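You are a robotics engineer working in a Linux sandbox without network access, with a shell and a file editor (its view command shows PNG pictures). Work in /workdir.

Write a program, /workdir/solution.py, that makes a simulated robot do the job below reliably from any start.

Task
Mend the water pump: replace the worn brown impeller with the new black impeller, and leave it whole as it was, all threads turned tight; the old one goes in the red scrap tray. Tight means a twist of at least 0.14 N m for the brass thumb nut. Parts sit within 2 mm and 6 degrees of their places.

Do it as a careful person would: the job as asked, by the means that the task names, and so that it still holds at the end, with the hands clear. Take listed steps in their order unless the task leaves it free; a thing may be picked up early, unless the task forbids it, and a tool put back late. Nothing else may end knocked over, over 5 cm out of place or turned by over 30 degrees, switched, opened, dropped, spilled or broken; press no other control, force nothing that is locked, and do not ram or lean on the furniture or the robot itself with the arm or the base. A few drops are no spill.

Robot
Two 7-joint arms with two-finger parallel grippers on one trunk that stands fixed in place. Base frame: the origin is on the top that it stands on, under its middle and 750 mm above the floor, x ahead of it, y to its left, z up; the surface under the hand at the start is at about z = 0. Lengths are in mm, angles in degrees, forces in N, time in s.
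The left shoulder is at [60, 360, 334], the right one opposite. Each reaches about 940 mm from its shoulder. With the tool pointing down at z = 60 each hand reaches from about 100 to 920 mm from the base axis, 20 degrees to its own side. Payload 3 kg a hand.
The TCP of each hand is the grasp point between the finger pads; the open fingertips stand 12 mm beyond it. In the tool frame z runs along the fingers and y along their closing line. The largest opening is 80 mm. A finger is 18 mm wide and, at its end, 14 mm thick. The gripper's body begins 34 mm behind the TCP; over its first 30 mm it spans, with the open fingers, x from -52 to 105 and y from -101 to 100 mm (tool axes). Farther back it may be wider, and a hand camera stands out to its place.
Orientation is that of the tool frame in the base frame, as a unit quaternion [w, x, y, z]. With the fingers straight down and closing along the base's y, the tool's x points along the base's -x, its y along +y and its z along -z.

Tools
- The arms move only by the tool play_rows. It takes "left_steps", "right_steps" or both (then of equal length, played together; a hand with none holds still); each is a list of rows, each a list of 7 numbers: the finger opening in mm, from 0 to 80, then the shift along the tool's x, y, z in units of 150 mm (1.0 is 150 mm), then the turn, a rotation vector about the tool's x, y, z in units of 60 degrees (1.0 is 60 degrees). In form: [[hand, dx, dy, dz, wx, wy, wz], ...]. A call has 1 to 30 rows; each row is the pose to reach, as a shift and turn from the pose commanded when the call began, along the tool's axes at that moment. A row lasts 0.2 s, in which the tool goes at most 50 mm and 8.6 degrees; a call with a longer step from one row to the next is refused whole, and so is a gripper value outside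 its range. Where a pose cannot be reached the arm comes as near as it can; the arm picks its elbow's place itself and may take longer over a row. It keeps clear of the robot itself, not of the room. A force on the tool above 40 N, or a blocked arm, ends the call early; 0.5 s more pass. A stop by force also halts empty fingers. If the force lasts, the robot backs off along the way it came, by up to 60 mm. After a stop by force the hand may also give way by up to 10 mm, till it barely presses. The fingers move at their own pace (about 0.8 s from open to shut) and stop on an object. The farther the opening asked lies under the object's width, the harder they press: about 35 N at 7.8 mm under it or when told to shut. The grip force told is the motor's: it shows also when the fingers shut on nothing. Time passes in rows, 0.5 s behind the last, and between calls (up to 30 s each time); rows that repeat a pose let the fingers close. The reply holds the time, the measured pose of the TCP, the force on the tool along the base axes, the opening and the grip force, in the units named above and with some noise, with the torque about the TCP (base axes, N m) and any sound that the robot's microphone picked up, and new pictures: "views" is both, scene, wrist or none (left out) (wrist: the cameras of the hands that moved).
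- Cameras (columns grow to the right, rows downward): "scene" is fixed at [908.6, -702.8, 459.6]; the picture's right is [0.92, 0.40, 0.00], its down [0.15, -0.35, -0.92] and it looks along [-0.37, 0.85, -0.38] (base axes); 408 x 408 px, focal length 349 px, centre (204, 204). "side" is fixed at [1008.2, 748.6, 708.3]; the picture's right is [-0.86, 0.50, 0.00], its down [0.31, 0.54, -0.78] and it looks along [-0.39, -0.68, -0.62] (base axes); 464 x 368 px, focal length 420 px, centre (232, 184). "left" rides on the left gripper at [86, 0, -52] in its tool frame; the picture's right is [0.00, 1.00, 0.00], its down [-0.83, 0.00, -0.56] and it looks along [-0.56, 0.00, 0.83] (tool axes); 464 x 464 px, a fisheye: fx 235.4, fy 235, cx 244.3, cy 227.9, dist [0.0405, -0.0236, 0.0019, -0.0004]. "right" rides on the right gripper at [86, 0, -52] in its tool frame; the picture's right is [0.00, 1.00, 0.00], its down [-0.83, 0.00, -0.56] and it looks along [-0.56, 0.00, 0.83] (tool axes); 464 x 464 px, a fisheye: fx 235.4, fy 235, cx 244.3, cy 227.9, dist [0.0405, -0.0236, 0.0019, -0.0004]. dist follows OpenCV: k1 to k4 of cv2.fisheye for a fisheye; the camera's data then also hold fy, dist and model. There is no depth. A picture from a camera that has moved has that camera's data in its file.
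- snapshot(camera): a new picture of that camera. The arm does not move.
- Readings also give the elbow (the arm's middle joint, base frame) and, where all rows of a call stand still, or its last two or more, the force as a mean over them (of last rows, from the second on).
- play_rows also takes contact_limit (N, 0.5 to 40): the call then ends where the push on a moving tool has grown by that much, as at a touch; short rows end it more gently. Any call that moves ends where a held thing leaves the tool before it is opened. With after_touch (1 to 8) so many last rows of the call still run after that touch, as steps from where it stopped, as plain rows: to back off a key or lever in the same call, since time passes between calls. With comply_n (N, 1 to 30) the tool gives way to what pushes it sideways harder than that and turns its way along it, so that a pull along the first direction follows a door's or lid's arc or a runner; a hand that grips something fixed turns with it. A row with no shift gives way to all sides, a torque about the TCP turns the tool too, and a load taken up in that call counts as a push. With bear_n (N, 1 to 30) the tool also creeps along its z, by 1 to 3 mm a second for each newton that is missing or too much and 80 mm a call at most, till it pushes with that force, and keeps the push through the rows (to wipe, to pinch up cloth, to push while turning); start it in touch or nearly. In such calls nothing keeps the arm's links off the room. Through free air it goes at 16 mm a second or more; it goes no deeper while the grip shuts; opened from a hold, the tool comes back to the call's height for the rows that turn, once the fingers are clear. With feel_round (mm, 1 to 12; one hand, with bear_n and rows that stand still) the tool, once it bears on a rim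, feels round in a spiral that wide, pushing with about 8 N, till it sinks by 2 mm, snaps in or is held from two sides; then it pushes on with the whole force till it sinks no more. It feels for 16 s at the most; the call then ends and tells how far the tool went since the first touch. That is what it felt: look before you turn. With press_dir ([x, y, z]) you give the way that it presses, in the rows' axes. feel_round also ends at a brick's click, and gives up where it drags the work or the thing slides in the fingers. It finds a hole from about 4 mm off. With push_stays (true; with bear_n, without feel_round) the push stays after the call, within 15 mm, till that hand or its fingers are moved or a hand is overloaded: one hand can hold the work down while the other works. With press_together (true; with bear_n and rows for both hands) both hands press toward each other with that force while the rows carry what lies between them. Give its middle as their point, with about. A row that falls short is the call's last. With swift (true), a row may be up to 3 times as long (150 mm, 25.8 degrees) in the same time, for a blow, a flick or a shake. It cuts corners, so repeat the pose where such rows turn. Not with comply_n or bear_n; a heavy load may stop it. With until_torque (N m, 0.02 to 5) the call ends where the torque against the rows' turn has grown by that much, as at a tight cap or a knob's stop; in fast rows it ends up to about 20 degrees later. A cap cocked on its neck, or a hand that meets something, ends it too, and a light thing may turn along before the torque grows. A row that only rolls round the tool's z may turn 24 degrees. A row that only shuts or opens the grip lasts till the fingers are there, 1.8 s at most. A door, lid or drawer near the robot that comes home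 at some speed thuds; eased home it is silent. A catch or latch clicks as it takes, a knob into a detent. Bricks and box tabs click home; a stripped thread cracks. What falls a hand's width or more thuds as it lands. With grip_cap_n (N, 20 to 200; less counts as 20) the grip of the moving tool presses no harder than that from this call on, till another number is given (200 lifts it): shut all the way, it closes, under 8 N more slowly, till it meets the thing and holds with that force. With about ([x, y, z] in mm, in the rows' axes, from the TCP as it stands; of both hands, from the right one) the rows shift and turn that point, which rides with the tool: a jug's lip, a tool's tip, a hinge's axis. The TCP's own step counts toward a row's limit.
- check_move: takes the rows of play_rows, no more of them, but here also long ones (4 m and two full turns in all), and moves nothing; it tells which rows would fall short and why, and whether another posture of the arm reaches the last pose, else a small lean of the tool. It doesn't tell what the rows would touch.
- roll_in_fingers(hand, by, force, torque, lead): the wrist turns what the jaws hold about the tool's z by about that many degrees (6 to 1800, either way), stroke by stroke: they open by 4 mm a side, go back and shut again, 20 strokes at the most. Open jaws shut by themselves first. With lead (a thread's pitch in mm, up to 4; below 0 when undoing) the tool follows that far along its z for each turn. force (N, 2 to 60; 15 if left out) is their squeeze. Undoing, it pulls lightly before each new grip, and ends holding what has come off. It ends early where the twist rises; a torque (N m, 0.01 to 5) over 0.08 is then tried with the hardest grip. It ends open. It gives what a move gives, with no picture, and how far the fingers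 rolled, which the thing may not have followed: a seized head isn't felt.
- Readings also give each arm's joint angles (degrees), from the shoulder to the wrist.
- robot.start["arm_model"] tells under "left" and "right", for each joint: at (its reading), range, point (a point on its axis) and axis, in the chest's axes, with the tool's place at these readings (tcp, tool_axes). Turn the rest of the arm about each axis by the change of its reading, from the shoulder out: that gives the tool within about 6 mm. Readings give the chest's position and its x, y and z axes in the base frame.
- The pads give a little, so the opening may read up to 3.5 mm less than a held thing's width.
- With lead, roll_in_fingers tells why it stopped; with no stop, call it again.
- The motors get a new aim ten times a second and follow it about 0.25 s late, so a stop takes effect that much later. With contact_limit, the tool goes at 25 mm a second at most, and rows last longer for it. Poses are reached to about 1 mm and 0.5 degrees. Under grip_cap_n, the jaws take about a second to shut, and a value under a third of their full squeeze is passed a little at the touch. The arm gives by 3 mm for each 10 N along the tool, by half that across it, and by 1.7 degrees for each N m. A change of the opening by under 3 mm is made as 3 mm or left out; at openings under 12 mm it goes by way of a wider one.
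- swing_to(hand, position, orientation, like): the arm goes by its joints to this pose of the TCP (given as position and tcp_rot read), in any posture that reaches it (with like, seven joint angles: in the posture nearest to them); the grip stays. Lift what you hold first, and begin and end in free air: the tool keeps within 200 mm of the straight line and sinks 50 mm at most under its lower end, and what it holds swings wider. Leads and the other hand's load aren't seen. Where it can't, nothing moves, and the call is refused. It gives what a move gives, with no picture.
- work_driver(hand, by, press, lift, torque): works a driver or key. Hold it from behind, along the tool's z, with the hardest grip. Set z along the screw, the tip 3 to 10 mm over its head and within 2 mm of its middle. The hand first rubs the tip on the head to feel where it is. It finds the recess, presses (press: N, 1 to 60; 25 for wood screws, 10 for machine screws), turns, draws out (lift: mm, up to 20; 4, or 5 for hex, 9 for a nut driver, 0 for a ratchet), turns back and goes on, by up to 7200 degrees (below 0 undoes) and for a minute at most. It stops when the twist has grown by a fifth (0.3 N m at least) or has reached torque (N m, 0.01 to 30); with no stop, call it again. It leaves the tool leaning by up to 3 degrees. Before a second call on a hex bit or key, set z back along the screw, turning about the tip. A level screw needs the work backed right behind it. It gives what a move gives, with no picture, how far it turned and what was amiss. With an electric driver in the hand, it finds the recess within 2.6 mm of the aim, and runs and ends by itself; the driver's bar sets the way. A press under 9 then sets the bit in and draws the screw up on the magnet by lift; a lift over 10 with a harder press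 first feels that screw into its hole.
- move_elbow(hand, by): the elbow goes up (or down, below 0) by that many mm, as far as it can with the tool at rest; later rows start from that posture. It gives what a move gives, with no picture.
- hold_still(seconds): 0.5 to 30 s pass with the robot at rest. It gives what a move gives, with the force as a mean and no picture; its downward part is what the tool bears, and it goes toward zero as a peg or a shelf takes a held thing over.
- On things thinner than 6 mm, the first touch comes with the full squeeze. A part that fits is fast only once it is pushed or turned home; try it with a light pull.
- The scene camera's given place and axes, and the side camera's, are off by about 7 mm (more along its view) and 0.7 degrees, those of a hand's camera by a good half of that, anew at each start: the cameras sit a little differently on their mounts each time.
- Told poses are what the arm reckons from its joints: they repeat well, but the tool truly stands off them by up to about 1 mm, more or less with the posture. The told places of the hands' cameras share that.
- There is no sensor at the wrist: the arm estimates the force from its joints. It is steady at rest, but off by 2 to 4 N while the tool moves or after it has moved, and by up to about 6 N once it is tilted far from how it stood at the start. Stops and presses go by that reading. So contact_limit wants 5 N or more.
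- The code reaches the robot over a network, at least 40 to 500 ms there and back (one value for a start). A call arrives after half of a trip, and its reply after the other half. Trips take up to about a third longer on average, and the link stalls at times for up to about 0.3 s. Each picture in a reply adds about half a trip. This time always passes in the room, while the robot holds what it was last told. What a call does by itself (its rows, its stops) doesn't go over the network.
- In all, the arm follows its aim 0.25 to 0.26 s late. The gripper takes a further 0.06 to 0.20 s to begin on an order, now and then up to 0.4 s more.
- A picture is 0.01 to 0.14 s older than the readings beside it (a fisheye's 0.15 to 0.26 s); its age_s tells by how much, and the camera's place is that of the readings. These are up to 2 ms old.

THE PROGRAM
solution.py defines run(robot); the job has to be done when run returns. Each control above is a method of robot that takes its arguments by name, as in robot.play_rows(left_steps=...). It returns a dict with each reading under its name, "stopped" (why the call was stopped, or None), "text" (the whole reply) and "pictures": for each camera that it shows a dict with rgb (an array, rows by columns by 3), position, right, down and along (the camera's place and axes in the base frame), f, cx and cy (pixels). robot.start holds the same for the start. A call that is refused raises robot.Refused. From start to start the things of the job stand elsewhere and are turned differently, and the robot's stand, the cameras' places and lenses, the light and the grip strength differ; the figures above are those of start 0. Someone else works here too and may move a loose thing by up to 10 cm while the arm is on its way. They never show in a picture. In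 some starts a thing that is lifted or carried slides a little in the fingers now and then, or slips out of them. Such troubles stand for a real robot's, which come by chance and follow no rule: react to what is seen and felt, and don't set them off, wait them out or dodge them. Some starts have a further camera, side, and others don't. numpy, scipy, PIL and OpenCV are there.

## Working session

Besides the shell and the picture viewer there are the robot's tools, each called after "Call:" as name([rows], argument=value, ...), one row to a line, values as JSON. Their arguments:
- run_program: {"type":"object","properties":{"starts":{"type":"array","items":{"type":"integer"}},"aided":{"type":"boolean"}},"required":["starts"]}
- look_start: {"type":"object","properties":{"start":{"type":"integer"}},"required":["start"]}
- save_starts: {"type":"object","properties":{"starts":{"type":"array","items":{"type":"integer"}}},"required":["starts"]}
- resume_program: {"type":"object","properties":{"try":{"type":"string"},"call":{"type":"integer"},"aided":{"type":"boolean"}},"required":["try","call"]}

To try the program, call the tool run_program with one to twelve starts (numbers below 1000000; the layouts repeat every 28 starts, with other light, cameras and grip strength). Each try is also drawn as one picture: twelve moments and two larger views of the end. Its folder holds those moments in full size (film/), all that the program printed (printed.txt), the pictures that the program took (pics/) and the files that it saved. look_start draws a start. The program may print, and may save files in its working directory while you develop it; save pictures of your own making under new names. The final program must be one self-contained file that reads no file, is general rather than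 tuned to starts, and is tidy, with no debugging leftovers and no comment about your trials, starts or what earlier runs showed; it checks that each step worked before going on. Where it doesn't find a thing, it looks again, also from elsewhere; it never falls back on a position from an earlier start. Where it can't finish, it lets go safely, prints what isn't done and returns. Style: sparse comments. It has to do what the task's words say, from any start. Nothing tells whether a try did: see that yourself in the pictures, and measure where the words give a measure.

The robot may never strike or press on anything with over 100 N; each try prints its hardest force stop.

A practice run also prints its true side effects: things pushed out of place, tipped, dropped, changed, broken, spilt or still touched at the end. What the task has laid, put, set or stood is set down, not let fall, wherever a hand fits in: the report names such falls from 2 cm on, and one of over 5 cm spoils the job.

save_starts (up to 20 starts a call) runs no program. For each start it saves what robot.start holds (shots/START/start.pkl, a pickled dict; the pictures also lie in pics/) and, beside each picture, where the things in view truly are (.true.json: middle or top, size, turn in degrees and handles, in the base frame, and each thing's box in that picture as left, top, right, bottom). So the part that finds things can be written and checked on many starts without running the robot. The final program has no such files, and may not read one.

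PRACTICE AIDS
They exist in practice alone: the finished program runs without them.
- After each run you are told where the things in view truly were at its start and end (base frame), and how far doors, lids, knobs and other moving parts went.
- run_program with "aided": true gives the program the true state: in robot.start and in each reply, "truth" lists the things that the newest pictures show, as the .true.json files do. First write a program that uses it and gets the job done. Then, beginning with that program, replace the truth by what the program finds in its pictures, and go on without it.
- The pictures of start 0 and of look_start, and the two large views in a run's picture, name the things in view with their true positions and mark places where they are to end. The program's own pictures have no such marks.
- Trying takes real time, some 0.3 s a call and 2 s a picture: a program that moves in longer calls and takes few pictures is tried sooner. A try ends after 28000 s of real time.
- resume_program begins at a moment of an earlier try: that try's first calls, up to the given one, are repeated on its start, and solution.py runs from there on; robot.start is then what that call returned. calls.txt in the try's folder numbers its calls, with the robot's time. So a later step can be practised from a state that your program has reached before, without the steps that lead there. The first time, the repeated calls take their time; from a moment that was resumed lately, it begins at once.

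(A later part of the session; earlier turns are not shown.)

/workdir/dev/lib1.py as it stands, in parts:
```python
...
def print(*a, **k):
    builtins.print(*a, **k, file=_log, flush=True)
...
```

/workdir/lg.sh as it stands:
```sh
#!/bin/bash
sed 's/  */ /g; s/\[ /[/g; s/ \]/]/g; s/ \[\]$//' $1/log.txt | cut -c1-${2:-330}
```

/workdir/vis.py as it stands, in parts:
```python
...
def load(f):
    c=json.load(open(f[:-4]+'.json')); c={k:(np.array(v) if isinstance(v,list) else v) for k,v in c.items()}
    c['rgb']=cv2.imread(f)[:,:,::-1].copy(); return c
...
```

Call:
run_program(starts=[0], aided=true)

```text
start 0: the program ran to its end; ended at 107 s after 299 calls; force stops 0; side effects: none; picture: runs/010_start0/film.png
truly, at the start (base frame, mm): water pump base middle [440.0, 137.0, 63.0], turned 139.0 degrees; black impeller middle [695.0, -199.0, 20.0], turned -130.0 degrees; cream pump housing middle [440.0, 137.0, 59.0], turned 139.0 degrees; blue slinger ring middle [440.0, 137.0, 81.0], turned 139.0 degrees; brass thumb nut middle [451.0, 74.0, 59.0], turned 139.0 degrees; brass thumb nut middle [376.0, 139.0, 59.0], turned 139.0 degrees; brass thumb nut middle [504.0, 134.0, 59.0], turned 139.0 degrees; brass thumb nut middle [428.0, 200.0, 59.0], turned 139.0 degrees; red scrap tray top [538.0, 387.0, 4.0], turned 91.0 degrees; red scrap tray middle [538.0, 387.0, 15.0], turned 91.0 degrees; pump board middle [445.0, -200.0, 5.0], turned 90.0 degrees; water pump leaflet middle [183.0, -18.0, 133.0], turned 88.0 degrees; used spark plug middle [426.0, 745.0, 45.0], turned 0.0 degrees; used spark plug middle [390.0, 745.0, 45.0], turned 0.0 degrees; spark plug block middle [426.0, 745.0, 15.0], turned 0.0 degrees; new part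 board middle [648.0, -199.0, 11.0], turned 88.0 degrees
truly, at the end (base frame, mm): water pump base middle [440.0, 137.0, 63.0], turned 139.0 degrees; black impeller middle [695.0, -199.0, 20.0], turned -130.0 degrees; cream pump housing middle [440.0, 137.0, 59.0], turned 139.0 degrees; blue slinger ring middle [440.0, 137.0, 81.0], turned 139.0 degrees; brass thumb nut middle [451.0, 74.0, 59.0], turned 139.0 degrees; brass thumb nut middle [376.0, 139.0, 59.0], turned 139.0 degrees; brass thumb nut middle [504.0, 134.0, 59.0], turned 139.0 degrees; brass thumb nut middle [428.0, 200.0, 59.0], turned 139.0 degrees; red scrap tray top [538.0, 387.0, 4.0], turned 91.0 degrees; pump board middle [445.0, -200.0, 5.0], turned 90.0 degrees; new part board middle [648.0, -199.0, 11.0], turned 88.0 degrees; water pump leaflet middle [183.0, -18.0, 133.0], turned 88.0 degrees; used spark plug middle [426.0, 745.0, 45.0], turned 0.0 degrees; used spark plug middle [390.0, 745.0, 45.0], turned 0.0 degrees; spark plug block middle [426.0, 745.0, 15.0], turned 0.0 degrees; red scrap tray middle [538.0, 387.0, 15.0], turned 91.0 degrees
```

```bash
cd /workdir && python3 -c "
import json
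r=json.load(open('runs/010_start0/res.json'))
ks=list(r)
for k in ks[0:2]+ks[10:11]+ks[24:26]+ks[64:66]: print(k,r[k])
"
```

```text
((410, 0, 57), -330) {'stopped': None, 'text': 'every row is in reach', 'every row is in reach': ''}
((410, 0, 57), -315) {'stopped': None, 'text': 'every row is in reach', 'every row is in reach': ''}
((410, 0, 57), -180) {'stopped': None, 'text': 'every row is in reach', 'every row is in reach': ''}
((410, 0, 57), 30) {'stopped': None, 'text': 'every row is in reach', 'every row is in reach': ''}
((410, 0, 57), 45) {'stopped': None, 'text': 'every row is in reach', 'every row is in reach': ''}
((552, 125, 57), -180) {'stopped': None, 'text': 'right hand would fall short: row 2, 3 (row 2: the arm is stretched; short by 41.0 mm and 10.0 degrees; no clear posture reaches the last pose from here; it does with the tool turned by [21.0, -21.0, 0.0] degrees about the base axes)', 'right hand would fall short': 'row 2, 3 (row 2: the arm is stretched; short by 41.0 mm and 10.0 degrees; no clear posture reaches the last pose from here; it does with the tool turned by [21.0, -21.0, 0.0] degrees about the base axes)'}
((552, 125, 57), -165) {'stopped': None, 'text': 'right hand would fall short: row 3, 4 (row 3: the arm is stretched; short by 40.0 mm and 11.0 degrees; no clear posture reaches the last pose from here; it does with the tool turned by [26.0, -15.0, 0.0] degrees about the base axes)', 'right hand would fall short': 'row 3, 4 (row 3: the arm is stretched; short by 40.0 mm and 11.0 degrees; no clear posture reaches the last pose from here; it does with the tool turned by [26.0, -15.0, 0.0] degrees about the base axes)'}
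```

```bash
cd /workdir && python3 -c "
import json,re,collections
r=json.load(open('runs/010_start0/res.json'))
T=collections.OrderedDict(); why=collections.Counter()
for k,v in r.items():
    P,rel=eval(k); t=v['text']
    if t.startswith('every'): c='.'
    else:
        m=re.search(r'\(row \d+: ([^;]*);',t); w=m.group(1) if m else t[:60]; why[w]+=1
        c='S' if 'stretch' in w else 'J' if 'joint' in w else '?'
    T.setdefault(P,[]).append(c)
print(' '*18,' '.join('%4d'%x for x in range(-330,61,15)))
for P,v in T.items(): print('%-18s'%str(P),' '.join('%4s'%x for x in v))
print(why)
"
```

```text
                   -330 -315 -300 -285 -270 -255 -240 -225 -210 -195 -180 -165 -150 -135 -120 -105  -90  -75  -60  -45  -30  -15    0   15   30   45   60
(410, 0, 57)          .    .    .    .    .    .    .    .    .    .    .    .    .    .    .    .    .    .    .    .    .    .    .    .    .    .    .
(440, 137, 57)        .    .    .    .    .    .    .    .    .    .    .    .    .    .    .    .    .    .    .    .    .    .    .    .    .    .    J
(552, 125, 57)        .    .    .    .    .    .    .    S    S    S    S    S    S    S    .    .    .    .    .    .    .    .    .    .    .    .    J
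(591, 65, 57)         .    .    .    .    .    .    .    S    S    S    S    S    S    .    .    .    .    .    .    .    .    .    .    .    .    .    J
(560, -30, 57)        .    .    .    .    .    .    .    .    .    .    .    .    .    .    .    .    .    .    .    .    .    .    .    .    .    .    J
(527, -85, 57)        .    .    .    .    .    .    .    .    .    .    .    .    .    .    .    .    .    .    .    .    .    .    .    .    .    .    .
(600, 150, 57)        .    .    .    .    .    .    S    S    S    S    S    S    S    S    S    .    .    .    .    .    .    .    .    .    .    .    J
(445, -200, 24)       .    .    .    .    .    .    .    .    .    .    .    .    .    .    .    .    .    .    .    .    .    .    J    .    .    .    .
(445, -400, 24)       .    .    .    .    .    .    .    .    .    .    .    .    .    .    .    .    .    .    .    .    .    .    J    .    .    .    .
(360, -480, 24)       .    .    .    .    .    .    .    .    .    .    .    .    .    .    .    .    .    .    .    .    .    .    ?    ?    ?    ?    .
(540, -130, 24)       .    .    .    .    .    .    .    .    .    .    .    .    .    .    .    .    .    .    .    .    .    .    .    .    .    .    .
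Counter({'the arm is stretched': 22, 'joint 2, 7 at its end (1 is at the shoulder)': 4, "the arm would meet the robot's body": 4, 'joint 5 at its end (1 is at the shoulder)': 2, 'joint 5, 6 at its end (1 is at the shoulder)': 1})
```

```bash
cd /workdir && cat > dev/arm.py <<'EOF'
import numpy as np, cv2, time
from scipy.spatial.transform import Rotation as Rot
np.set_printoptions(suppress=True, precision=2, linewidth=200)
import builtins
_log = open('log.txt', 'w')
def print(*a, **k):
    builtins.print(*a, **k, file=_log, flush=True)
def extra(o): return [l for l in o['text'].split('\n') if not l.startswith(('left_', 'right_', 'chest', 't:', 'right joints', 'left joints'))]


def wrap(angle, about=0.0, period=360.0):
    return (angle - about + period / 2) % period - period / 2 + about


def unit(angle):
    return np.array([np.cos(np.radians(angle)), np.sin(np.radians(angle))])


def bearing(v):
    return float(np.degrees(np.arctan2(v[1], v[0])))


def at(xy, z):
    return np.array([xy[0], xy[1], z], float)


def attitude(yaw, tilt=0.0):
    """Tool axes: fingers down, camera opposite to yaw, then tilted so that the camera is on top."""
    return Rot.from_euler('ZY', [yaw, 180 + tilt], degrees=True).as_matrix()


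class Arm:
    def __init__(self, robot, side):
        self.robot, self.side = robot, side
        self.sign = 1 if side == 'left' else -1
        self.shoulder = np.array([60.0, 360.0 * self.sign])
        self.opening, self.yaw = 80.0, 0.0
        self.read(robot.start)
        self.resync()

    def read(self, reply):
        w, x, y, z = reply[self.side + '_tcp_rot']
        self.reply = reply
        self.pos = np.array(reply[self.side + '_position'], float)
        self.rot = Rot.from_quat([x, y, z, w]).as_matrix()
        self.force = np.array(reply[self.side + '_force'], float)
        self.torque = np.array(reply[self.side + '_ft_torque'], float)
        self.width = float(reply[self.side + '_gripper_width'])

    def resync(self):
        self.aim_pos, self.aim_rot = self.pos.copy(), self.rot.copy()
        self.yaw = wrap(bearing(self.rot[:2, 1]) - 90, self.yaw)
        self.tilt = float(np.degrees(np.arctan2(self.rot[2, 0], -self.rot[2, 2])))

    def rows(self, poses):
        rows, last = [], np.zeros(3)
        for pos, yaw, tilt, opening in poses:
            turn = Rot.from_matrix(self.aim_rot.T @ attitude(yaw, tilt)).as_rotvec(degrees=True)
            size = np.linalg.norm(turn)
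            if size > 90:
                last = min(turn, turn * (1 - 360 / size), key=lambda t: np.linalg.norm(t - last))
            else:
                last = turn
            shift = self.aim_rot.T @ (pos - self.aim_pos)
            rows.append([float(v) for v in (opening, *shift / 150, *last / 60)])
        return {self.side + '_steps': rows}

    def play(self, poses, **options):
        reply = self.robot.play_rows(**self.rows(poses), **options)
        self.read(reply)
        self.aim_pos, self.yaw, self.tilt, self.opening = poses[-1]
        self.aim_rot = attitude(self.yaw, self.tilt)
        ok = not reply['stopped'] and 'out of reach' not in reply['text']
        if not ok:
            self.resync()
        if extra(reply): print('   !', reply['t'], reply['stopped'], extra(reply), self.pos, self.force)
        return ok

    def move(self, pos=None, yaw=None, tilt=None, opening=None, speed=200, hold=0, **options):
        start = np.r_[self.aim_pos, self.yaw, self.tilt]
        end = np.r_[self.aim_pos if pos is None else pos,
                    self.yaw if yaw is None else yaw, self.tilt if tilt is None else tilt]
        opening = self.opening if opening is None else opening
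        way = end - start
        count = int(max(1, np.ceil(np.linalg.norm(way[:3]) / (0.2 * speed)), np.ceil(np.hypot(*way[3:]) / 8)))
        steps = [start + way * min(i / count, 1) for i in range(1, count + hold + 1)]
        poses = [(s[:3], s[3], s[4], opening) for s in steps]
        size = 30 if abs(way[3]) < 160 else 20
        return all(self.play(poses[i:i + size], **options) for i in range(0, len(poses), size))

    def reaches(self, targets):
        """Whether straight moves through (position, yaw, tilt) targets stay in reach."""
        poses, last = [], np.r_[self.aim_pos, self.yaw, self.tilt]
        for target in targets:
            end = np.r_[target]
            count = int(abs(end[3] - last[3]) // 45) + 1
            poses += [(s[:3], s[3], s[4], self.opening) for s in np.linspace(last, end, count + 1)[1:]]
            last = end
        return 'short' not in self.robot.check_move(**self.rows(poses))['text']

    def grip(self, opening):
        return self.move(opening=opening)

    def show(s, tag=''):
        o = s.reply
        print(tag, 't', o['t'], 'p', s.pos, 'e', s.pos - s.aim_pos, Rot.from_matrix(s.rot @ s.aim_rot.T).as_rotvec(degrees=True), 'y %.0f/%.0f' % (s.yaw, s.tilt), 'f', s.force, 'T', s.torque, 'w', s.width, 'gf', o[s.side+'_gripper_force'], 'q', np.round(o[s.side + '_joint angles']).astype(int))
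EOF
cat > dev/e9.py <<'EOF'
import json
K = {}
def note(o):
    seen = [t for t in o.get('truth', []) if 'centre' in t]
    for t in seen:
        if 'nut' not in t['name']: K[t['name']] = t
    return seen
NP = [0]
def snap(robot, tag, side='right', show=()):
    o = robot.snapshot(camera=side); seen = note(o)
    NP[0] += 1
    print('  pic', NP[0], tag, [(t['name'][:12], t['centre'], t['size'], t['yaw'], t['tilt']) for t in seen if any(s in t['name'] for s in show)])
    return seen
def thing(key): return [t for n, t in K.items() if key in n][0]
def cen(key): return np.array(thing(key)['centre'], float)

def rub(a, N, sense):
    R = a.aim_rot; P = a.aim_pos; A, B = 10, 3.5
    pts = [(-A, 0)] + [(-A, -B * sense), (A, -B * sense), (A, B * sense), (-A, B * sense)] * 7 + [(0, 0)]
    return a.play([(P + R @ [x, y, 0], a.yaw, 0, 24) for x, y in pts])

def nut_yaw(a, P, pyaw, N):
    psi = bearing(N - P); rel = wrap(psi - pyaw)
    signs = [np.sign(rel)] if abs(rel) < 90 else [1, -1]
    mid = bearing(N - a.shoulder) + 45
    c = []
    for far in (0, 180):
        for s in signs:
            y = wrap(psi + far + s * 37, mid)
            c.append((max(0, abs(y - mid) - 130) * 10 + far / 2 + abs(y - a.yaw) * .1, y, s, far))
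    return min(c)[1:]

def run(robot):
    a = Arm(robot, 'right'); l = Arm(robot, 'left'); note(robot.start)
    l.move([450, 560, 380])
    P = cen('housing')[:2]; pyaw = thing('housing')['yaw']; C = cen('pump board')[:2]
    def slot(u, v): return C + [-u, -v]
    a.move(at(P + [60, 0], 230), opening=34); snap(robot, 'over0')
    a.move(at(P + 60 * unit(90), 200), 90); snap(robot, 'over90')
    a.move(at(P + 60 * unit(180), 170), 180); snap(robot, 'over180')
    slots = [slot(-105, 95), slot(-105, 45), slot(-60, 95), slot(105, -95)]
    nuts = []
    for k, (u, v) in enumerate([(-50, 40), (-50, -40), (50, -40), (50, 40)]):
        N = P + u * unit(pyaw) + v * unit(pyaw + 90)
        y, s, far = nut_yaw(a, P, pyaw, N)
        a.move(at(N, 150), y - 17, opening=32)
        seen = snap(robot, 'nut above')
        a.move(at(N, 110)); seen = snap(robot, 'nut near')
        a.move(at(N, 72), speed=100); a.show('nut %d far %d' % (k, far))
        for j in range(2):
            a.grip(0); a.move(yaw=y + 17, hold=1); a.show('  stroke'); a.grip(26)
            if j == 0: a.move(yaw=y - 17)
        a.move(yaw=y - s * 5)
        for n in range(10):
            rub(a, N, 1)
            if n < 3: continue
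            a.move(at(N, 76)); a.grip(0); z0 = a.pos[2]
            a.move(at(N, 80), speed=20, hold=1); a.show('  pull')
            if a.pos[2] - z0 > 2.6: break
            a.move(at(N, 76)); a.grip(24); a.move(at(N, 72))
        a.move(at(N, 95), speed=60); a.move(at(N, 150)); snap(robot, 'nut held')
        S = slots[k]
        a.move(at(S, 150), np.clip(a.yaw, -60, 150)); a.move(at(S, 40)); a.move(at(S, 29), speed=40, hold=1); a.show('  put')
        a.grip(34); a.move(at(S, 90)); snap(robot, 'nut put', show=['nut'] if k == 3 else [])
        a.move(at(S, 150))
    az = bearing(P - a.shoulder)
    cands = sorted([pyaw + 180 * k for k in range(-4, 3) if -330 <= pyaw + 180 * k - az <= 45], key=lambda h: abs(h - az + 170))
    h = next(h for h in cands if a.reaches([(*P, 170, h + 180, 45), (*P, 57, h + 180, 45)]))
    print('heading', h, 'rel', h - az, 'outlet ahead', abs(wrap(h - pyaw)) < 90)
    hb = -180
    for key, z, zb, S, op in [('ring', 92, 76, slot(-45, 45), 50), ('housing', 73, 42, slot(55, 35), 80), ('cup', 59, 42, slot(10, -75), 76)]:
        a.move(at(P - 2 * unit(h), 165), h + 180, 45, op); snap(robot, key + ' above', show=['base', key, 'brown'])
        P = cen('base')[:2]
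        T = P - 2 * unit(h)
        a.move(at(T, z + 35), speed=100); snap(robot, key + ' near')
        a.move(at(T, z), speed=60, hold=1); a.show(key + ' at')
        a.grip(0); a.show('  gripped'); snap(robot, key + ' gripped')
        a.move(at(T, z + 10), speed=20, hold=1); a.show('  up10')
        a.move(at(T, z + 135 - zb), speed=50, hold=1); a.show('  up'); snap(robot, key + ' held', show=[key])
        T = S - 2 * unit(hb)
        a.move(at(T, a.aim_pos[2]), hb + 180); a.move(at(T, z - zb + 20)); a.move(at(T, z - zb + 8.5), speed=40, hold=1); a.show('  put')
        a.grip(op); a.move(at(T, 100)); snap(robot, key + ' put', show=[key])
        a.move(at(T, 165))
    a.move(at(P - 2 * unit(h), 165), h + 180, 45, 70); snap(robot, 'imp above', show=['base', 'brown'])
    a.move(at(P - 2 * unit(h), 100), speed=100); snap(robot, 'imp near')
    a.show('end')
EOF
python3 - <<'EOF'
import numpy as np
from scipy.spatial.transform import Rotation as Rot
DOWN=np.diag([-1.,1,-1])
a=Rot.from_euler('z',30,degrees=True).as_matrix()@DOWN@Rot.from_euler('y',45,degrees=True).as_matrix()
b=Rot.from_euler('ZY',[30,225],degrees=True).as_matrix()
print(abs(a-b).max(), np.degrees(np.arctan2(b[2,0],-b[2,2])), np.degrees(np.arctan2(b[1,1],b[0,1]))-90)
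EOF
grep -rh "out of reach" runs/*/log.txt runs/*/printed.txt | cut -c1-400 | head -3
cat dev/arm.py dev/e9.py > solution.py
```

```text
2.220446049250313e-16 44.99999999999999 30.000000000000014
high t 2.1 p [486.2  30.1 183.3] e [  2.2 -33.9  33.3] [-0.23 -0.03 -2.17] yaw 13.7 f [ 0.   1.6 -0.8] T [-0.22  0.05  0.1 ] w 30.0 gf 0.1 q7 33.8 ['right hand out of reach, approached as far as the arm can: row 7 (row 7: the arm would meet the other arm; short by 5.0 mm and 0.0 degrees)']
```

Call:
run_program(starts=[0,2,19,4], aided=true)

```text
start 0: the program ran to its end; ended at 435 s after 219 calls; force stops 0; side effects: none; picture: runs/011_start0/film.png
truly, at the start (base frame, mm): water pump base middle [440.0, 137.0, 63.0], turned 139.0 degrees; black impeller middle [695.0, -199.0, 20.0], turned -130.0 degrees; cream pump housing middle [440.0, 137.0, 59.0], turned 139.0 degrees; blue slinger ring middle [440.0, 137.0, 81.0], turned 139.0 degrees; brass thumb nut middle [451.0, 74.0, 59.0], turned 139.0 degrees; brass thumb nut middle [376.0, 139.0, 59.0], turned 139.0 degrees; brass thumb nut middle [504.0, 134.0, 59.0], turned 139.0 degrees; brass thumb nut middle [428.0, 200.0, 59.0], turned 139.0 degrees; red scrap tray top [538.0, 387.0, 4.0], turned 91.0 degrees; red scrap tray middle [538.0, 387.0, 15.0], turned 91.0 degrees; pump board middle [445.0, -200.0, 5.0], turned 90.0 degrees; water pump leaflet middle [183.0, -18.0, 133.0], turned 88.0 degrees; used spark plug middle [426.0, 745.0, 45.0], turned 0.0 degrees; used spark plug middle [390.0, 745.0, 45.0], turned 0.0 degrees; spark plug block middle [426.0, 745.0, 15.0], turned 0.0 degrees; new part board middle [648.0, -199.0, 11.0], turned 88.0 degrees
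truly, at the end (base frame, mm): water pump base middle [443.0, 137.0, 63.0], turned 140.0 degrees; steel liner cup middle [436.0, -124.0, 22.0], turned 1.0 degrees; black impeller middle [695.0, -199.0, 20.0], turned -130.0 degrees; cream pump housing middle [391.0, -234.0, 26.0], turned 1.0 degrees; blue slinger ring middle [497.0, -245.0, 14.0], turned 1.0 degrees; brass thumb nut middle [550.0, -295.0, 19.0], turned -18.0 degrees; brass thumb nut middle [341.0, -106.0, 19.0], turned -52.0 degrees; brass thumb nut middle [551.0, -243.0, 19.0], turned -75.0 degrees; brass thumb nut middle [505.0, -295.0, 19.0], turned -180.0 degrees; worn brown impeller middle [443.0, 137.0, 53.0], turned 140.0 degrees; red scrap tray top [538.0, 387.0, 4.0], turned 91.0 degrees; red scrap tray middle [538.0, 387.0, 15.0], turned 91.0 degrees; water pump leaflet middle [183.0, -18.0, 133.0], turned 88.0 degrees; pump board middle [445.0, -200.0, 5.0], turned 90.0 degrees; used spark plug middle [426.0, 745.0, 45.0], turned 0.0 degrees; used spark plug middle [390.0, 745.0, 45.0], turned 0.0 degrees

start 2: the program ran to its end; ended at 424 s after 219 calls; force stops 1, the hardest at 40 N; side effects: none; picture: runs/011_start2/film.png
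truly, at the start (base frame, mm): water pump base middle [456.0, 7.0, 63.0], turned 26.0 degrees; black impeller middle [697.0, -334.0, 20.0], turned 68.0 degrees; cream pump housing middle [456.0, 7.0, 59.0], turned 26.0 degrees; blue slinger ring middle [456.0, 7.0, 81.0], turned 26.0 degrees; brass thumb nut middle [394.0, 21.0, 59.0], turned 26.0 degrees; brass thumb nut middle [484.0, 64.0, 59.0], turned 26.0 degrees; brass thumb nut middle [429.0, -51.0, 59.0], turned 26.0 degrees; brass thumb nut middle [519.0, -7.0, 59.0], turned 26.0 degrees; red scrap tray top [563.0, 305.0, 4.0], turned 87.0 degrees; red scrap tray middle [563.0, 305.0, 15.0], turned 87.0 degrees; pump board middle [445.0, -300.0, 5.0], turned 90.0 degrees; new part board middle [645.0, -295.0, 11.0], turned 90.0 degrees
truly, at the end (base frame, mm): water pump base middle [456.0, 11.0, 63.0], turned 27.0 degrees; steel liner cup middle [435.0, -225.0, 22.0], turned 2.0 degrees; black impeller middle [697.0, -334.0, 20.0], turned 68.0 degrees; cream pump housing middle [390.0, -335.0, 26.0], turned 2.0 degrees; blue slinger ring middle [497.0, -345.0, 14.0], turned -2.0 degrees; brass thumb nut middle [550.0, -394.0, 19.0], turned 64.0 degrees; brass thumb nut middle [339.0, -201.0, 19.0], turned -18.0 degrees; brass thumb nut middle [549.0, -344.0, 19.0], turned -53.0 degrees; brass thumb nut middle [505.0, -396.0, 19.0], turned -53.0 degrees; worn brown impeller middle [456.0, 11.0, 53.0], turned 28.0 degrees; red scrap tray top [563.0, 305.0, 4.0], turned 87.0 degrees; water pump leaflet middle [165.0, 13.0, 133.0], turned 89.0 degrees; red scrap tray middle [563.0, 305.0, 15.0], turned 87.0 degrees; pump board middle [445.0, -300.0, 5.0], turned 90.0 degrees; used spark plug middle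 [426.0, 645.0, 45.0], turned 0.0 degrees; used spark plug middle [390.0, 645.0, 45.0], turned 0.0 degrees
truly, parts that move: plug tester hood turns from 0 (shut) to 100 (open) degrees: -0 at the start, -0 to -0 on the way, -0 at the end; spark plug tester test key slides from 0 (shut) to 2 (open) mm: -0 at the start, -0 to -0 on the way, -0 at the end

start 19: the program ran to its end; ended at 332 s after 191 calls; force stops 0; side effects: none; picture: runs/011_start19/film.png
truly, at the start (base frame, mm): water pump base middle [552.0, 125.0, 63.0], turned 36.0 degrees; black impeller middle [653.0, -137.0, 20.0], turned -156.0 degrees; cream pump housing middle [552.0, 125.0, 59.0], turned 36.0 degrees; blue slinger ring middle [552.0, 125.0, 81.0], turned 36.0 degrees; brass thumb nut middle [488.0, 128.0, 59.0], turned 36.0 degrees; brass thumb nut middle [569.0, 187.0, 59.0], turned 36.0 degrees; brass thumb nut middle [535.0, 63.0, 59.0], turned 36.0 degrees; brass thumb nut middle [616.0, 122.0, 59.0], turned 36.0 degrees; red scrap tray top [553.0, 413.0, 4.0], turned 91.0 degrees; new part board middle [655.0, -196.0, 11.0], turned 93.0 degrees; pump board middle [441.0, -208.0, 5.0], turned 90.0 degrees; red scrap tray middle [553.0, 413.0, 15.0], turned 91.0 degrees
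truly, at the end (base frame, mm): water pump base middle [552.0, 125.0, 63.0], turned 36.0 degrees; steel liner cup middle [552.0, 125.0, 54.0], turned 36.0 degrees; black impeller middle [653.0, -137.0, 20.0], turned -156.0 degrees; cream pump housing middle [430.0, -133.0, 26.0], turned -180.0 degrees; blue slinger ring middle [486.0, -253.0, 14.0], turned 180.0 degrees; brass thumb nut middle [546.0, -303.0, 19.0], turned -144.0 degrees; brass thumb nut middle [336.0, -114.0, 19.0], turned -140.0 degrees; brass thumb nut middle [552.0, -219.0, 19.0], turned 36.0 degrees; brass thumb nut middle [500.0, -309.0, 19.0], turned -147.0 degrees; worn brown impeller middle [552.0, 125.0, 53.0], turned 36.0 degrees; red scrap tray top [553.0, 413.0, 4.0], turned 91.0 degrees; red scrap tray middle [553.0, 413.0, 15.0], turned 91.0 degrees; new part board middle [655.0, -196.0, 11.0], turned 93.0 degrees; pump board middle [441.0, -208.0, 5.0], turned 90.0 degrees; used spark plug middle [426.0, 745.0, 45.0], turned 0.0 degrees; water pump leaflet middle [173.0, -15.0, 133.0], turned 91.0 degrees

start 4: the program ran to its end; ended at 307 s after 191 calls; force stops 2, the hardest at 44 N; side effects: pump board was pushed out of place; picture: runs/011_start4/film.png
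truly, at the start (base frame, mm): water pump base middle [546.0, 16.0, 63.0], turned 163.0 degrees; black impeller middle [696.0, -263.0, 20.0], turned 24.0 degrees; cream pump housing middle [546.0, 16.0, 59.0], turned 163.0 degrees; blue slinger ring middle [546.0, 16.0, 81.0], turned 163.0 degrees; brass thumb nut middle [582.0, -36.0, 59.0], turned 163.0 degrees; brass thumb nut middle [486.0, -8.0, 59.0], turned 163.0 degrees; brass thumb nut middle [605.0, 40.0, 59.0], turned 163.0 degrees; brass thumb nut middle [510.0, 69.0, 59.0], turned 163.0 degrees; red scrap tray top [542.0, 287.0, 4.0], turned 92.0 degrees; new part board middle [645.0, -295.0, 11.0], turned 90.0 degrees; pump board middle [445.0, -300.0, 5.0], turned 90.0 degrees; red scrap tray middle [542.0, 287.0, 15.0], turned 92.0 degrees
truly, at the end (base frame, mm): water pump base middle [436.0, -219.0, 63.0], turned -170.0 degrees; steel liner cup middle [436.0, -219.0, 54.0], turned -170.0 degrees; black impeller middle [696.0, -263.0, 20.0], turned 24.0 degrees; cream pump housing middle [385.0, -455.0, 26.0], turned -172.0 degrees; blue slinger ring middle [489.0, -451.0, 14.0], turned -171.0 degrees; brass thumb nut middle [553.0, -490.0, 19.0], turned 23.0 degrees; brass thumb nut middle [316.0, -335.0, 19.0], turned -73.0 degrees; brass thumb nut middle [544.0, -440.0, 19.0], turned -159.0 degrees; brass thumb nut middle [510.0, -500.0, 19.0], turned 131.0 degrees; red scrap tray top [542.0, 287.0, 4.0], turned 92.0 degrees; red scrap tray middle [542.0, 287.0, 15.0], turned 92.0 degrees; new part board middle [645.0, -295.0, 11.0], turned 90.0 degrees; water pump leaflet middle [193.0, -49.0, 133.0], turned 91.0 degrees; used spark plug middle [426.0, 645.0, 45.0], turned 0.0 degrees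; used spark plug middle [390.0, 645.0, 45.0], turned 0.0 degrees; spark plug block middle [426.0, 645.0, 15.0], turned 0.0 degrees
truly, parts that move: spark plug tester test key slides from 0 (shut) to 2 (open) mm: -0 at the start, -0 to -0 on the way, -0 at the end; plug tester hood turns from 0 (shut) to 100 (open) degrees: -0 at the start, -0 to -0 on the way, -0 at the end
```

```bash
cd /workdir; ./lg.sh runs/011_start0 210 | sed -n '4,16p;40,200p' | grep -v "pic .* nut"; tail -5 runs/011_start19/printed.txt | cut -c1-200
```

```text
nut 0 far 0 t 23.6 p [451.9 74.3 72.2] e [0.41 0.29 0.2] [-0.14 0.21 0.33] y -60/0 f [3.1 1.9 0.2] T [-0.18 0.44 0.06] w 30.9 gf 0.1 q [46 30 2 119 -1 31 108]
 stroke t 27.1 p [451.3 73.5 72.2] e [-0.19 -0.51 0.2] [-0.25 -0.06 0.12] y -26/0 f [-2.2 -0.9 2.3] T [-0.18 0.15 0.07] w 19.8 gf 35.0 q [40 30 8 119 -8 31 79]
 stroke t 33.9 p [451.5 73.6 72.3] e [0.01 -0.41 0.3] [-0.11 0.03 0.12] y -26/0 f [-3.5 -1.9 1.4] T [-0.02 -0.03 0.03] w 20.7 gf 35.0 q [40 30 7 119 -7 31 78]
 pull t 68.0 p [451.6 74. 79.9] e [0.11 -0.01 -0.1] [0. 0. 0.01] y -48/0 f [-2.9 -0.8 -1.7] T [-0.09 -0.13 0.] w 20.4 gf 34.3 q [45 29 3 120 -2 32 97]
 put t 76.8 p [550.5 -294.8 29.6] e [0.5 0.2 0.6] [0.06 -0.15 0.01] y -48/0 f [-0.3 0.2 0.6] T [0.04 -0.01 0.06] w 20.4 gf 34.7 q [15 27 -6 136 9 17 48]
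nut 1 far 0 t 87.6 p [504.1 134.6 72.7] e [0.12 0.21 0.7] [-0.08 -0.24 -0.05] y 18/0 f [0.1 0.1 0.7] T [0.04 0.02 0.02] w 31.5 gf 0.1 q [40 41 9 100 -10 40 36]
 stroke t 91.1 p [504.2 133.9 72.3] e [0.22 -0.49 0.3] [-0.05 -0.15 0.14] y 52/0 f [0.3 0.2 -1.5] T [-0.17 -0.18 0.11] w 19.8 gf 35.2 q [34 42 16 100 -16 41 6]
 stroke t 298.4 p [377.6 137.2 71.9] e [1.58 -2.41 -0.1] [-0.41 0.06 -0.32] y 232/0 f [1.4 -5.9 -1.5] T [-0.17 -0.05 0.11] w 20.7 gf 35.4 q [20 38 37 116 -37 38 -149]
 pull t 333.6 p [376.9 138.7 78.6] e [0.88 -0.91 -1.4] [0. -0. -0.11] y 210/0 f [0.4 -3.4 -1.] T [-0.18 -0.18 0.03] w 19.8 gf 34.7 q [23 36 34 116 -33 37 -130]
 put t 341.9 p [340.1 -104.9 29.1] e [0.1 0.1 0.1] [0.14 0.08 0.09] y 150/0 f [-1.3 -0.5 -1.2] T [0.01 -0.07 -0.03] w 19.8 gf 35.2 q [15 19 18 155 -40 9 -78]
heading -41.0 rel -93.59892268589718 outlet ahead False
 pic 20 ring above [('water pump b', [443.0, 137.0, 63.0], [200.0, 150.0, 125.0], 140.0, 0), ('blue slinger', [443.0, 137.0, 81.0], [32.0, 32.0, 10.0], 140.0, 0)]
 pic 21 ring near
ring at t 352.8 p [441.4 138.1 92.4] e [-0.09 -0.21 0.4] [0.07 -0.06 0.13] y 139/45 f [-0.1 2.3 -0.4] T [-0.28 -0.04 -0.13] w 49.8 gf 0.1 q [34 48 36 97 -71 81 -37]
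 gripped t 354.2 p [441.5 138. 92.4] e [0.01 -0.31 0.4] [0.07 -0.06 0.13] y 139/45 f [-0.4 2.8 -0.2] T [-0.29 -0.07 -0.12] w 30.9 gf 34.6 q [34 48 36 97 -71 81 -37]
 pic 22 ring gripped
 up10 t 356.4 p [442. 138.1 102.4] e [0.51 -0.21 0.4] [0.07 -0.06 0.13] y 139/45 f [0.6 2.5 -3.5] T [-0.41 -0.17 -0.3] w 30.9 gf 35.4 q [33 47 38 97 -71 82 -37]
 up t 358.4 p [441.7 138.7 151.4] e [0.21 0.39 0.4] [0.07 -0.06 0.13] y 139/45 f [0. 0.3 -1.2] T [-0.16 -0.06 -0.17] w 30.9 gf 35.2 q [32 42 39 98 -68 84 -40]
 pic 23 ring held [('blue slinger', [443.0, 138.0, 140.0], [32.0, 32.0, 10.0], 140.0, 0)]
 put t 366.3 p [498.4 -244.9 30.2] e [6.4 0.1 5.7] [0.06 -2.04 -0.15] y 0/45 f [5.3 -1.3 14.8] T [0.02 -1.1 -0.08] w 30.9 gf 35.1 q [-7 40 19 111 -4 72 15]
 pic 24 ring put [('blue slinger', [497.0, -245.0, 14.0], [32.0, 32.0, 10.0], 1.0, 0)]
 pic 25 housing above [('water pump b', [443.0, 137.0, 63.0], [200.0, 150.0, 125.0], 140.0, 0), ('cream pump h', [442.0, 137.0, 59.0], [122.0, 102.0, 34.0], 140.0, 0)]
 pic 26 housing near
housing at t 380.0 p [441.7 138.9 73.2] e [0.21 0.59 0.2] [0.15 0.03 0.01] y 139/45 f [-0.1 2.2 0.2] T [-0.29 0. -0.16] w 80.1 gf 0.0 q [34 50 36 96 -72 80 -36]
 gripped t 381.9 p [441.6 138.9 73.2] e [0.11 0.59 0.2] [0.05 0.06 -0.03] y 139/45 f [-0.8 3. 1.1] T [-0.35 0.1 -0.15] w 59.7 gf 35.1 q [34 50 36 96 -72 80 -36]
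 pic 27 housing gripped
 up10 t 384.1 p [441.7 138.5 84.1] e [0.21 0.19 1.1] [-0.02 0.2 -0.08] y 139/45 f [-1.6 2.2 -0.8] T [-0.2 -0.16 -0.1] w 59.7 gf 34.7 q [34 49 36 96 -71 81 -36]
 up t 387.0 p [442. 139. 166.6] e [0.51 0.69 0.6] [0.05 0.06 -0.03] y 139/45 f [-0.5 2.8 -2.2] T [-0.27 -0.13 -0.19] w 59.7 gf 35.0 q [31 41 40 98 -67 84 -41]
 pic 28 housing held [('cream pump h', [443.0, 138.0, 152.0], [122.0, 102.0, 34.0], 140.0, 0)]
 put t 394.9 p [392.7 -234.3 40.7] e [0.7 0.7 1.2] [0.11 0.03 -0.04] y 0/45 f [0.5 1.8 2.4] T [-0.23 -0.18 0.23] w 59.7 gf 35.4 q [-8 29 22 132 1 64 15]
 pic 29 housing put [('cream pump h', [391.0, -234.0, 26.0], [122.0, 102.0, 34.0], 1.0, 0)]
 pic 30 cup above [('water pump b', [443.0, 137.0, 63.0], [200.0, 150.0, 125.0], 140.0, 0), ('steel liner ', [443.0, 137.0, 54.0], [54.0, 54.0, 25.0], 140.0, 0)]
 pic 31 cup near
cup at t 408.3 p [441.5 138.9 59.3] e [0.01 0.59 0.3] [0.04 -0.09 -0.15] y 139/45 f [-0.8 3. -0.3] T [-0.21 -0.16 -0.11] w 75.6 gf 0.1 q [35 52 35 95 -73 80 -35]
 gripped t 410.2 p [441.6 138.9 59.4] e [0.11 0.59 0.4] [0.04 -0.09 -0.15] y 139/45 f [-0.6 3.1 -0.1] T [-0.2 -0.14 -0.1] w 53.1 gf 35.2 q [35 52 35 95 -73 80 -35]
 pic 32 cup gripped
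 up10 t 412.4 p [441.8 138.4 69.9] e [0.31 0.09 0.9] [0.04 -0.09 -0.15] y 139/45 f [0.8 1.3 -2.3] T [-0.21 -0.05 -0.19] w 53.1 gf 34.9 q [34 51 36 96 -72 80 -35]
 up t 415.2 p [441.8 138.2 152.8] e [0.31 -0.11 0.8] [0.04 -0.09 -0.15] y 139/45 f [0.1 0.7 -0.9] T [-0.2 -0.04 -0.2] w 53.1 gf 35.0 q [31 42 40 98 -68 84 -40]
 pic 33 cup held [('steel liner ', [443.0, 137.0, 147.0], [54.0, 54.0, 25.0], 140.0, 0)]
 put t 423.2 p [437.7 -124.5 27.1] e [0.7 0.5 1.6] [-0.15 0.03 -0.06] y 0/45 f [0.4 -0.9 0.7] T [-0.1 -0.02 0.01] w 53.1 gf 34.8 q [-1 41 26 115 1 69 25]
 pic 34 cup put [('steel liner ', [436.0, -124.0, 22.0], [54.0, 54.0, 25.0], 1.0, 0)]
 pic 35 imp above [('water pump b', [443.0, 137.0, 63.0], [200.0, 150.0, 125.0], 140.0, 0), ('worn brown i', [443.0, 137.0, 53.0], [43.0, 48.0, 22.0], 140.0, 0)]
 pic 36 imp near
end t 434.4 p [441.5 139. 100.8] e [0.01 0.69 0.8] [-0.18 -0.06 -0.27] y 139/45 f [1.4 2.3 -0.3] T [-0.34 0.03 -0.29] w 70.2 gf 0.1 q [33 48 38 96 -72 83 -37]
```

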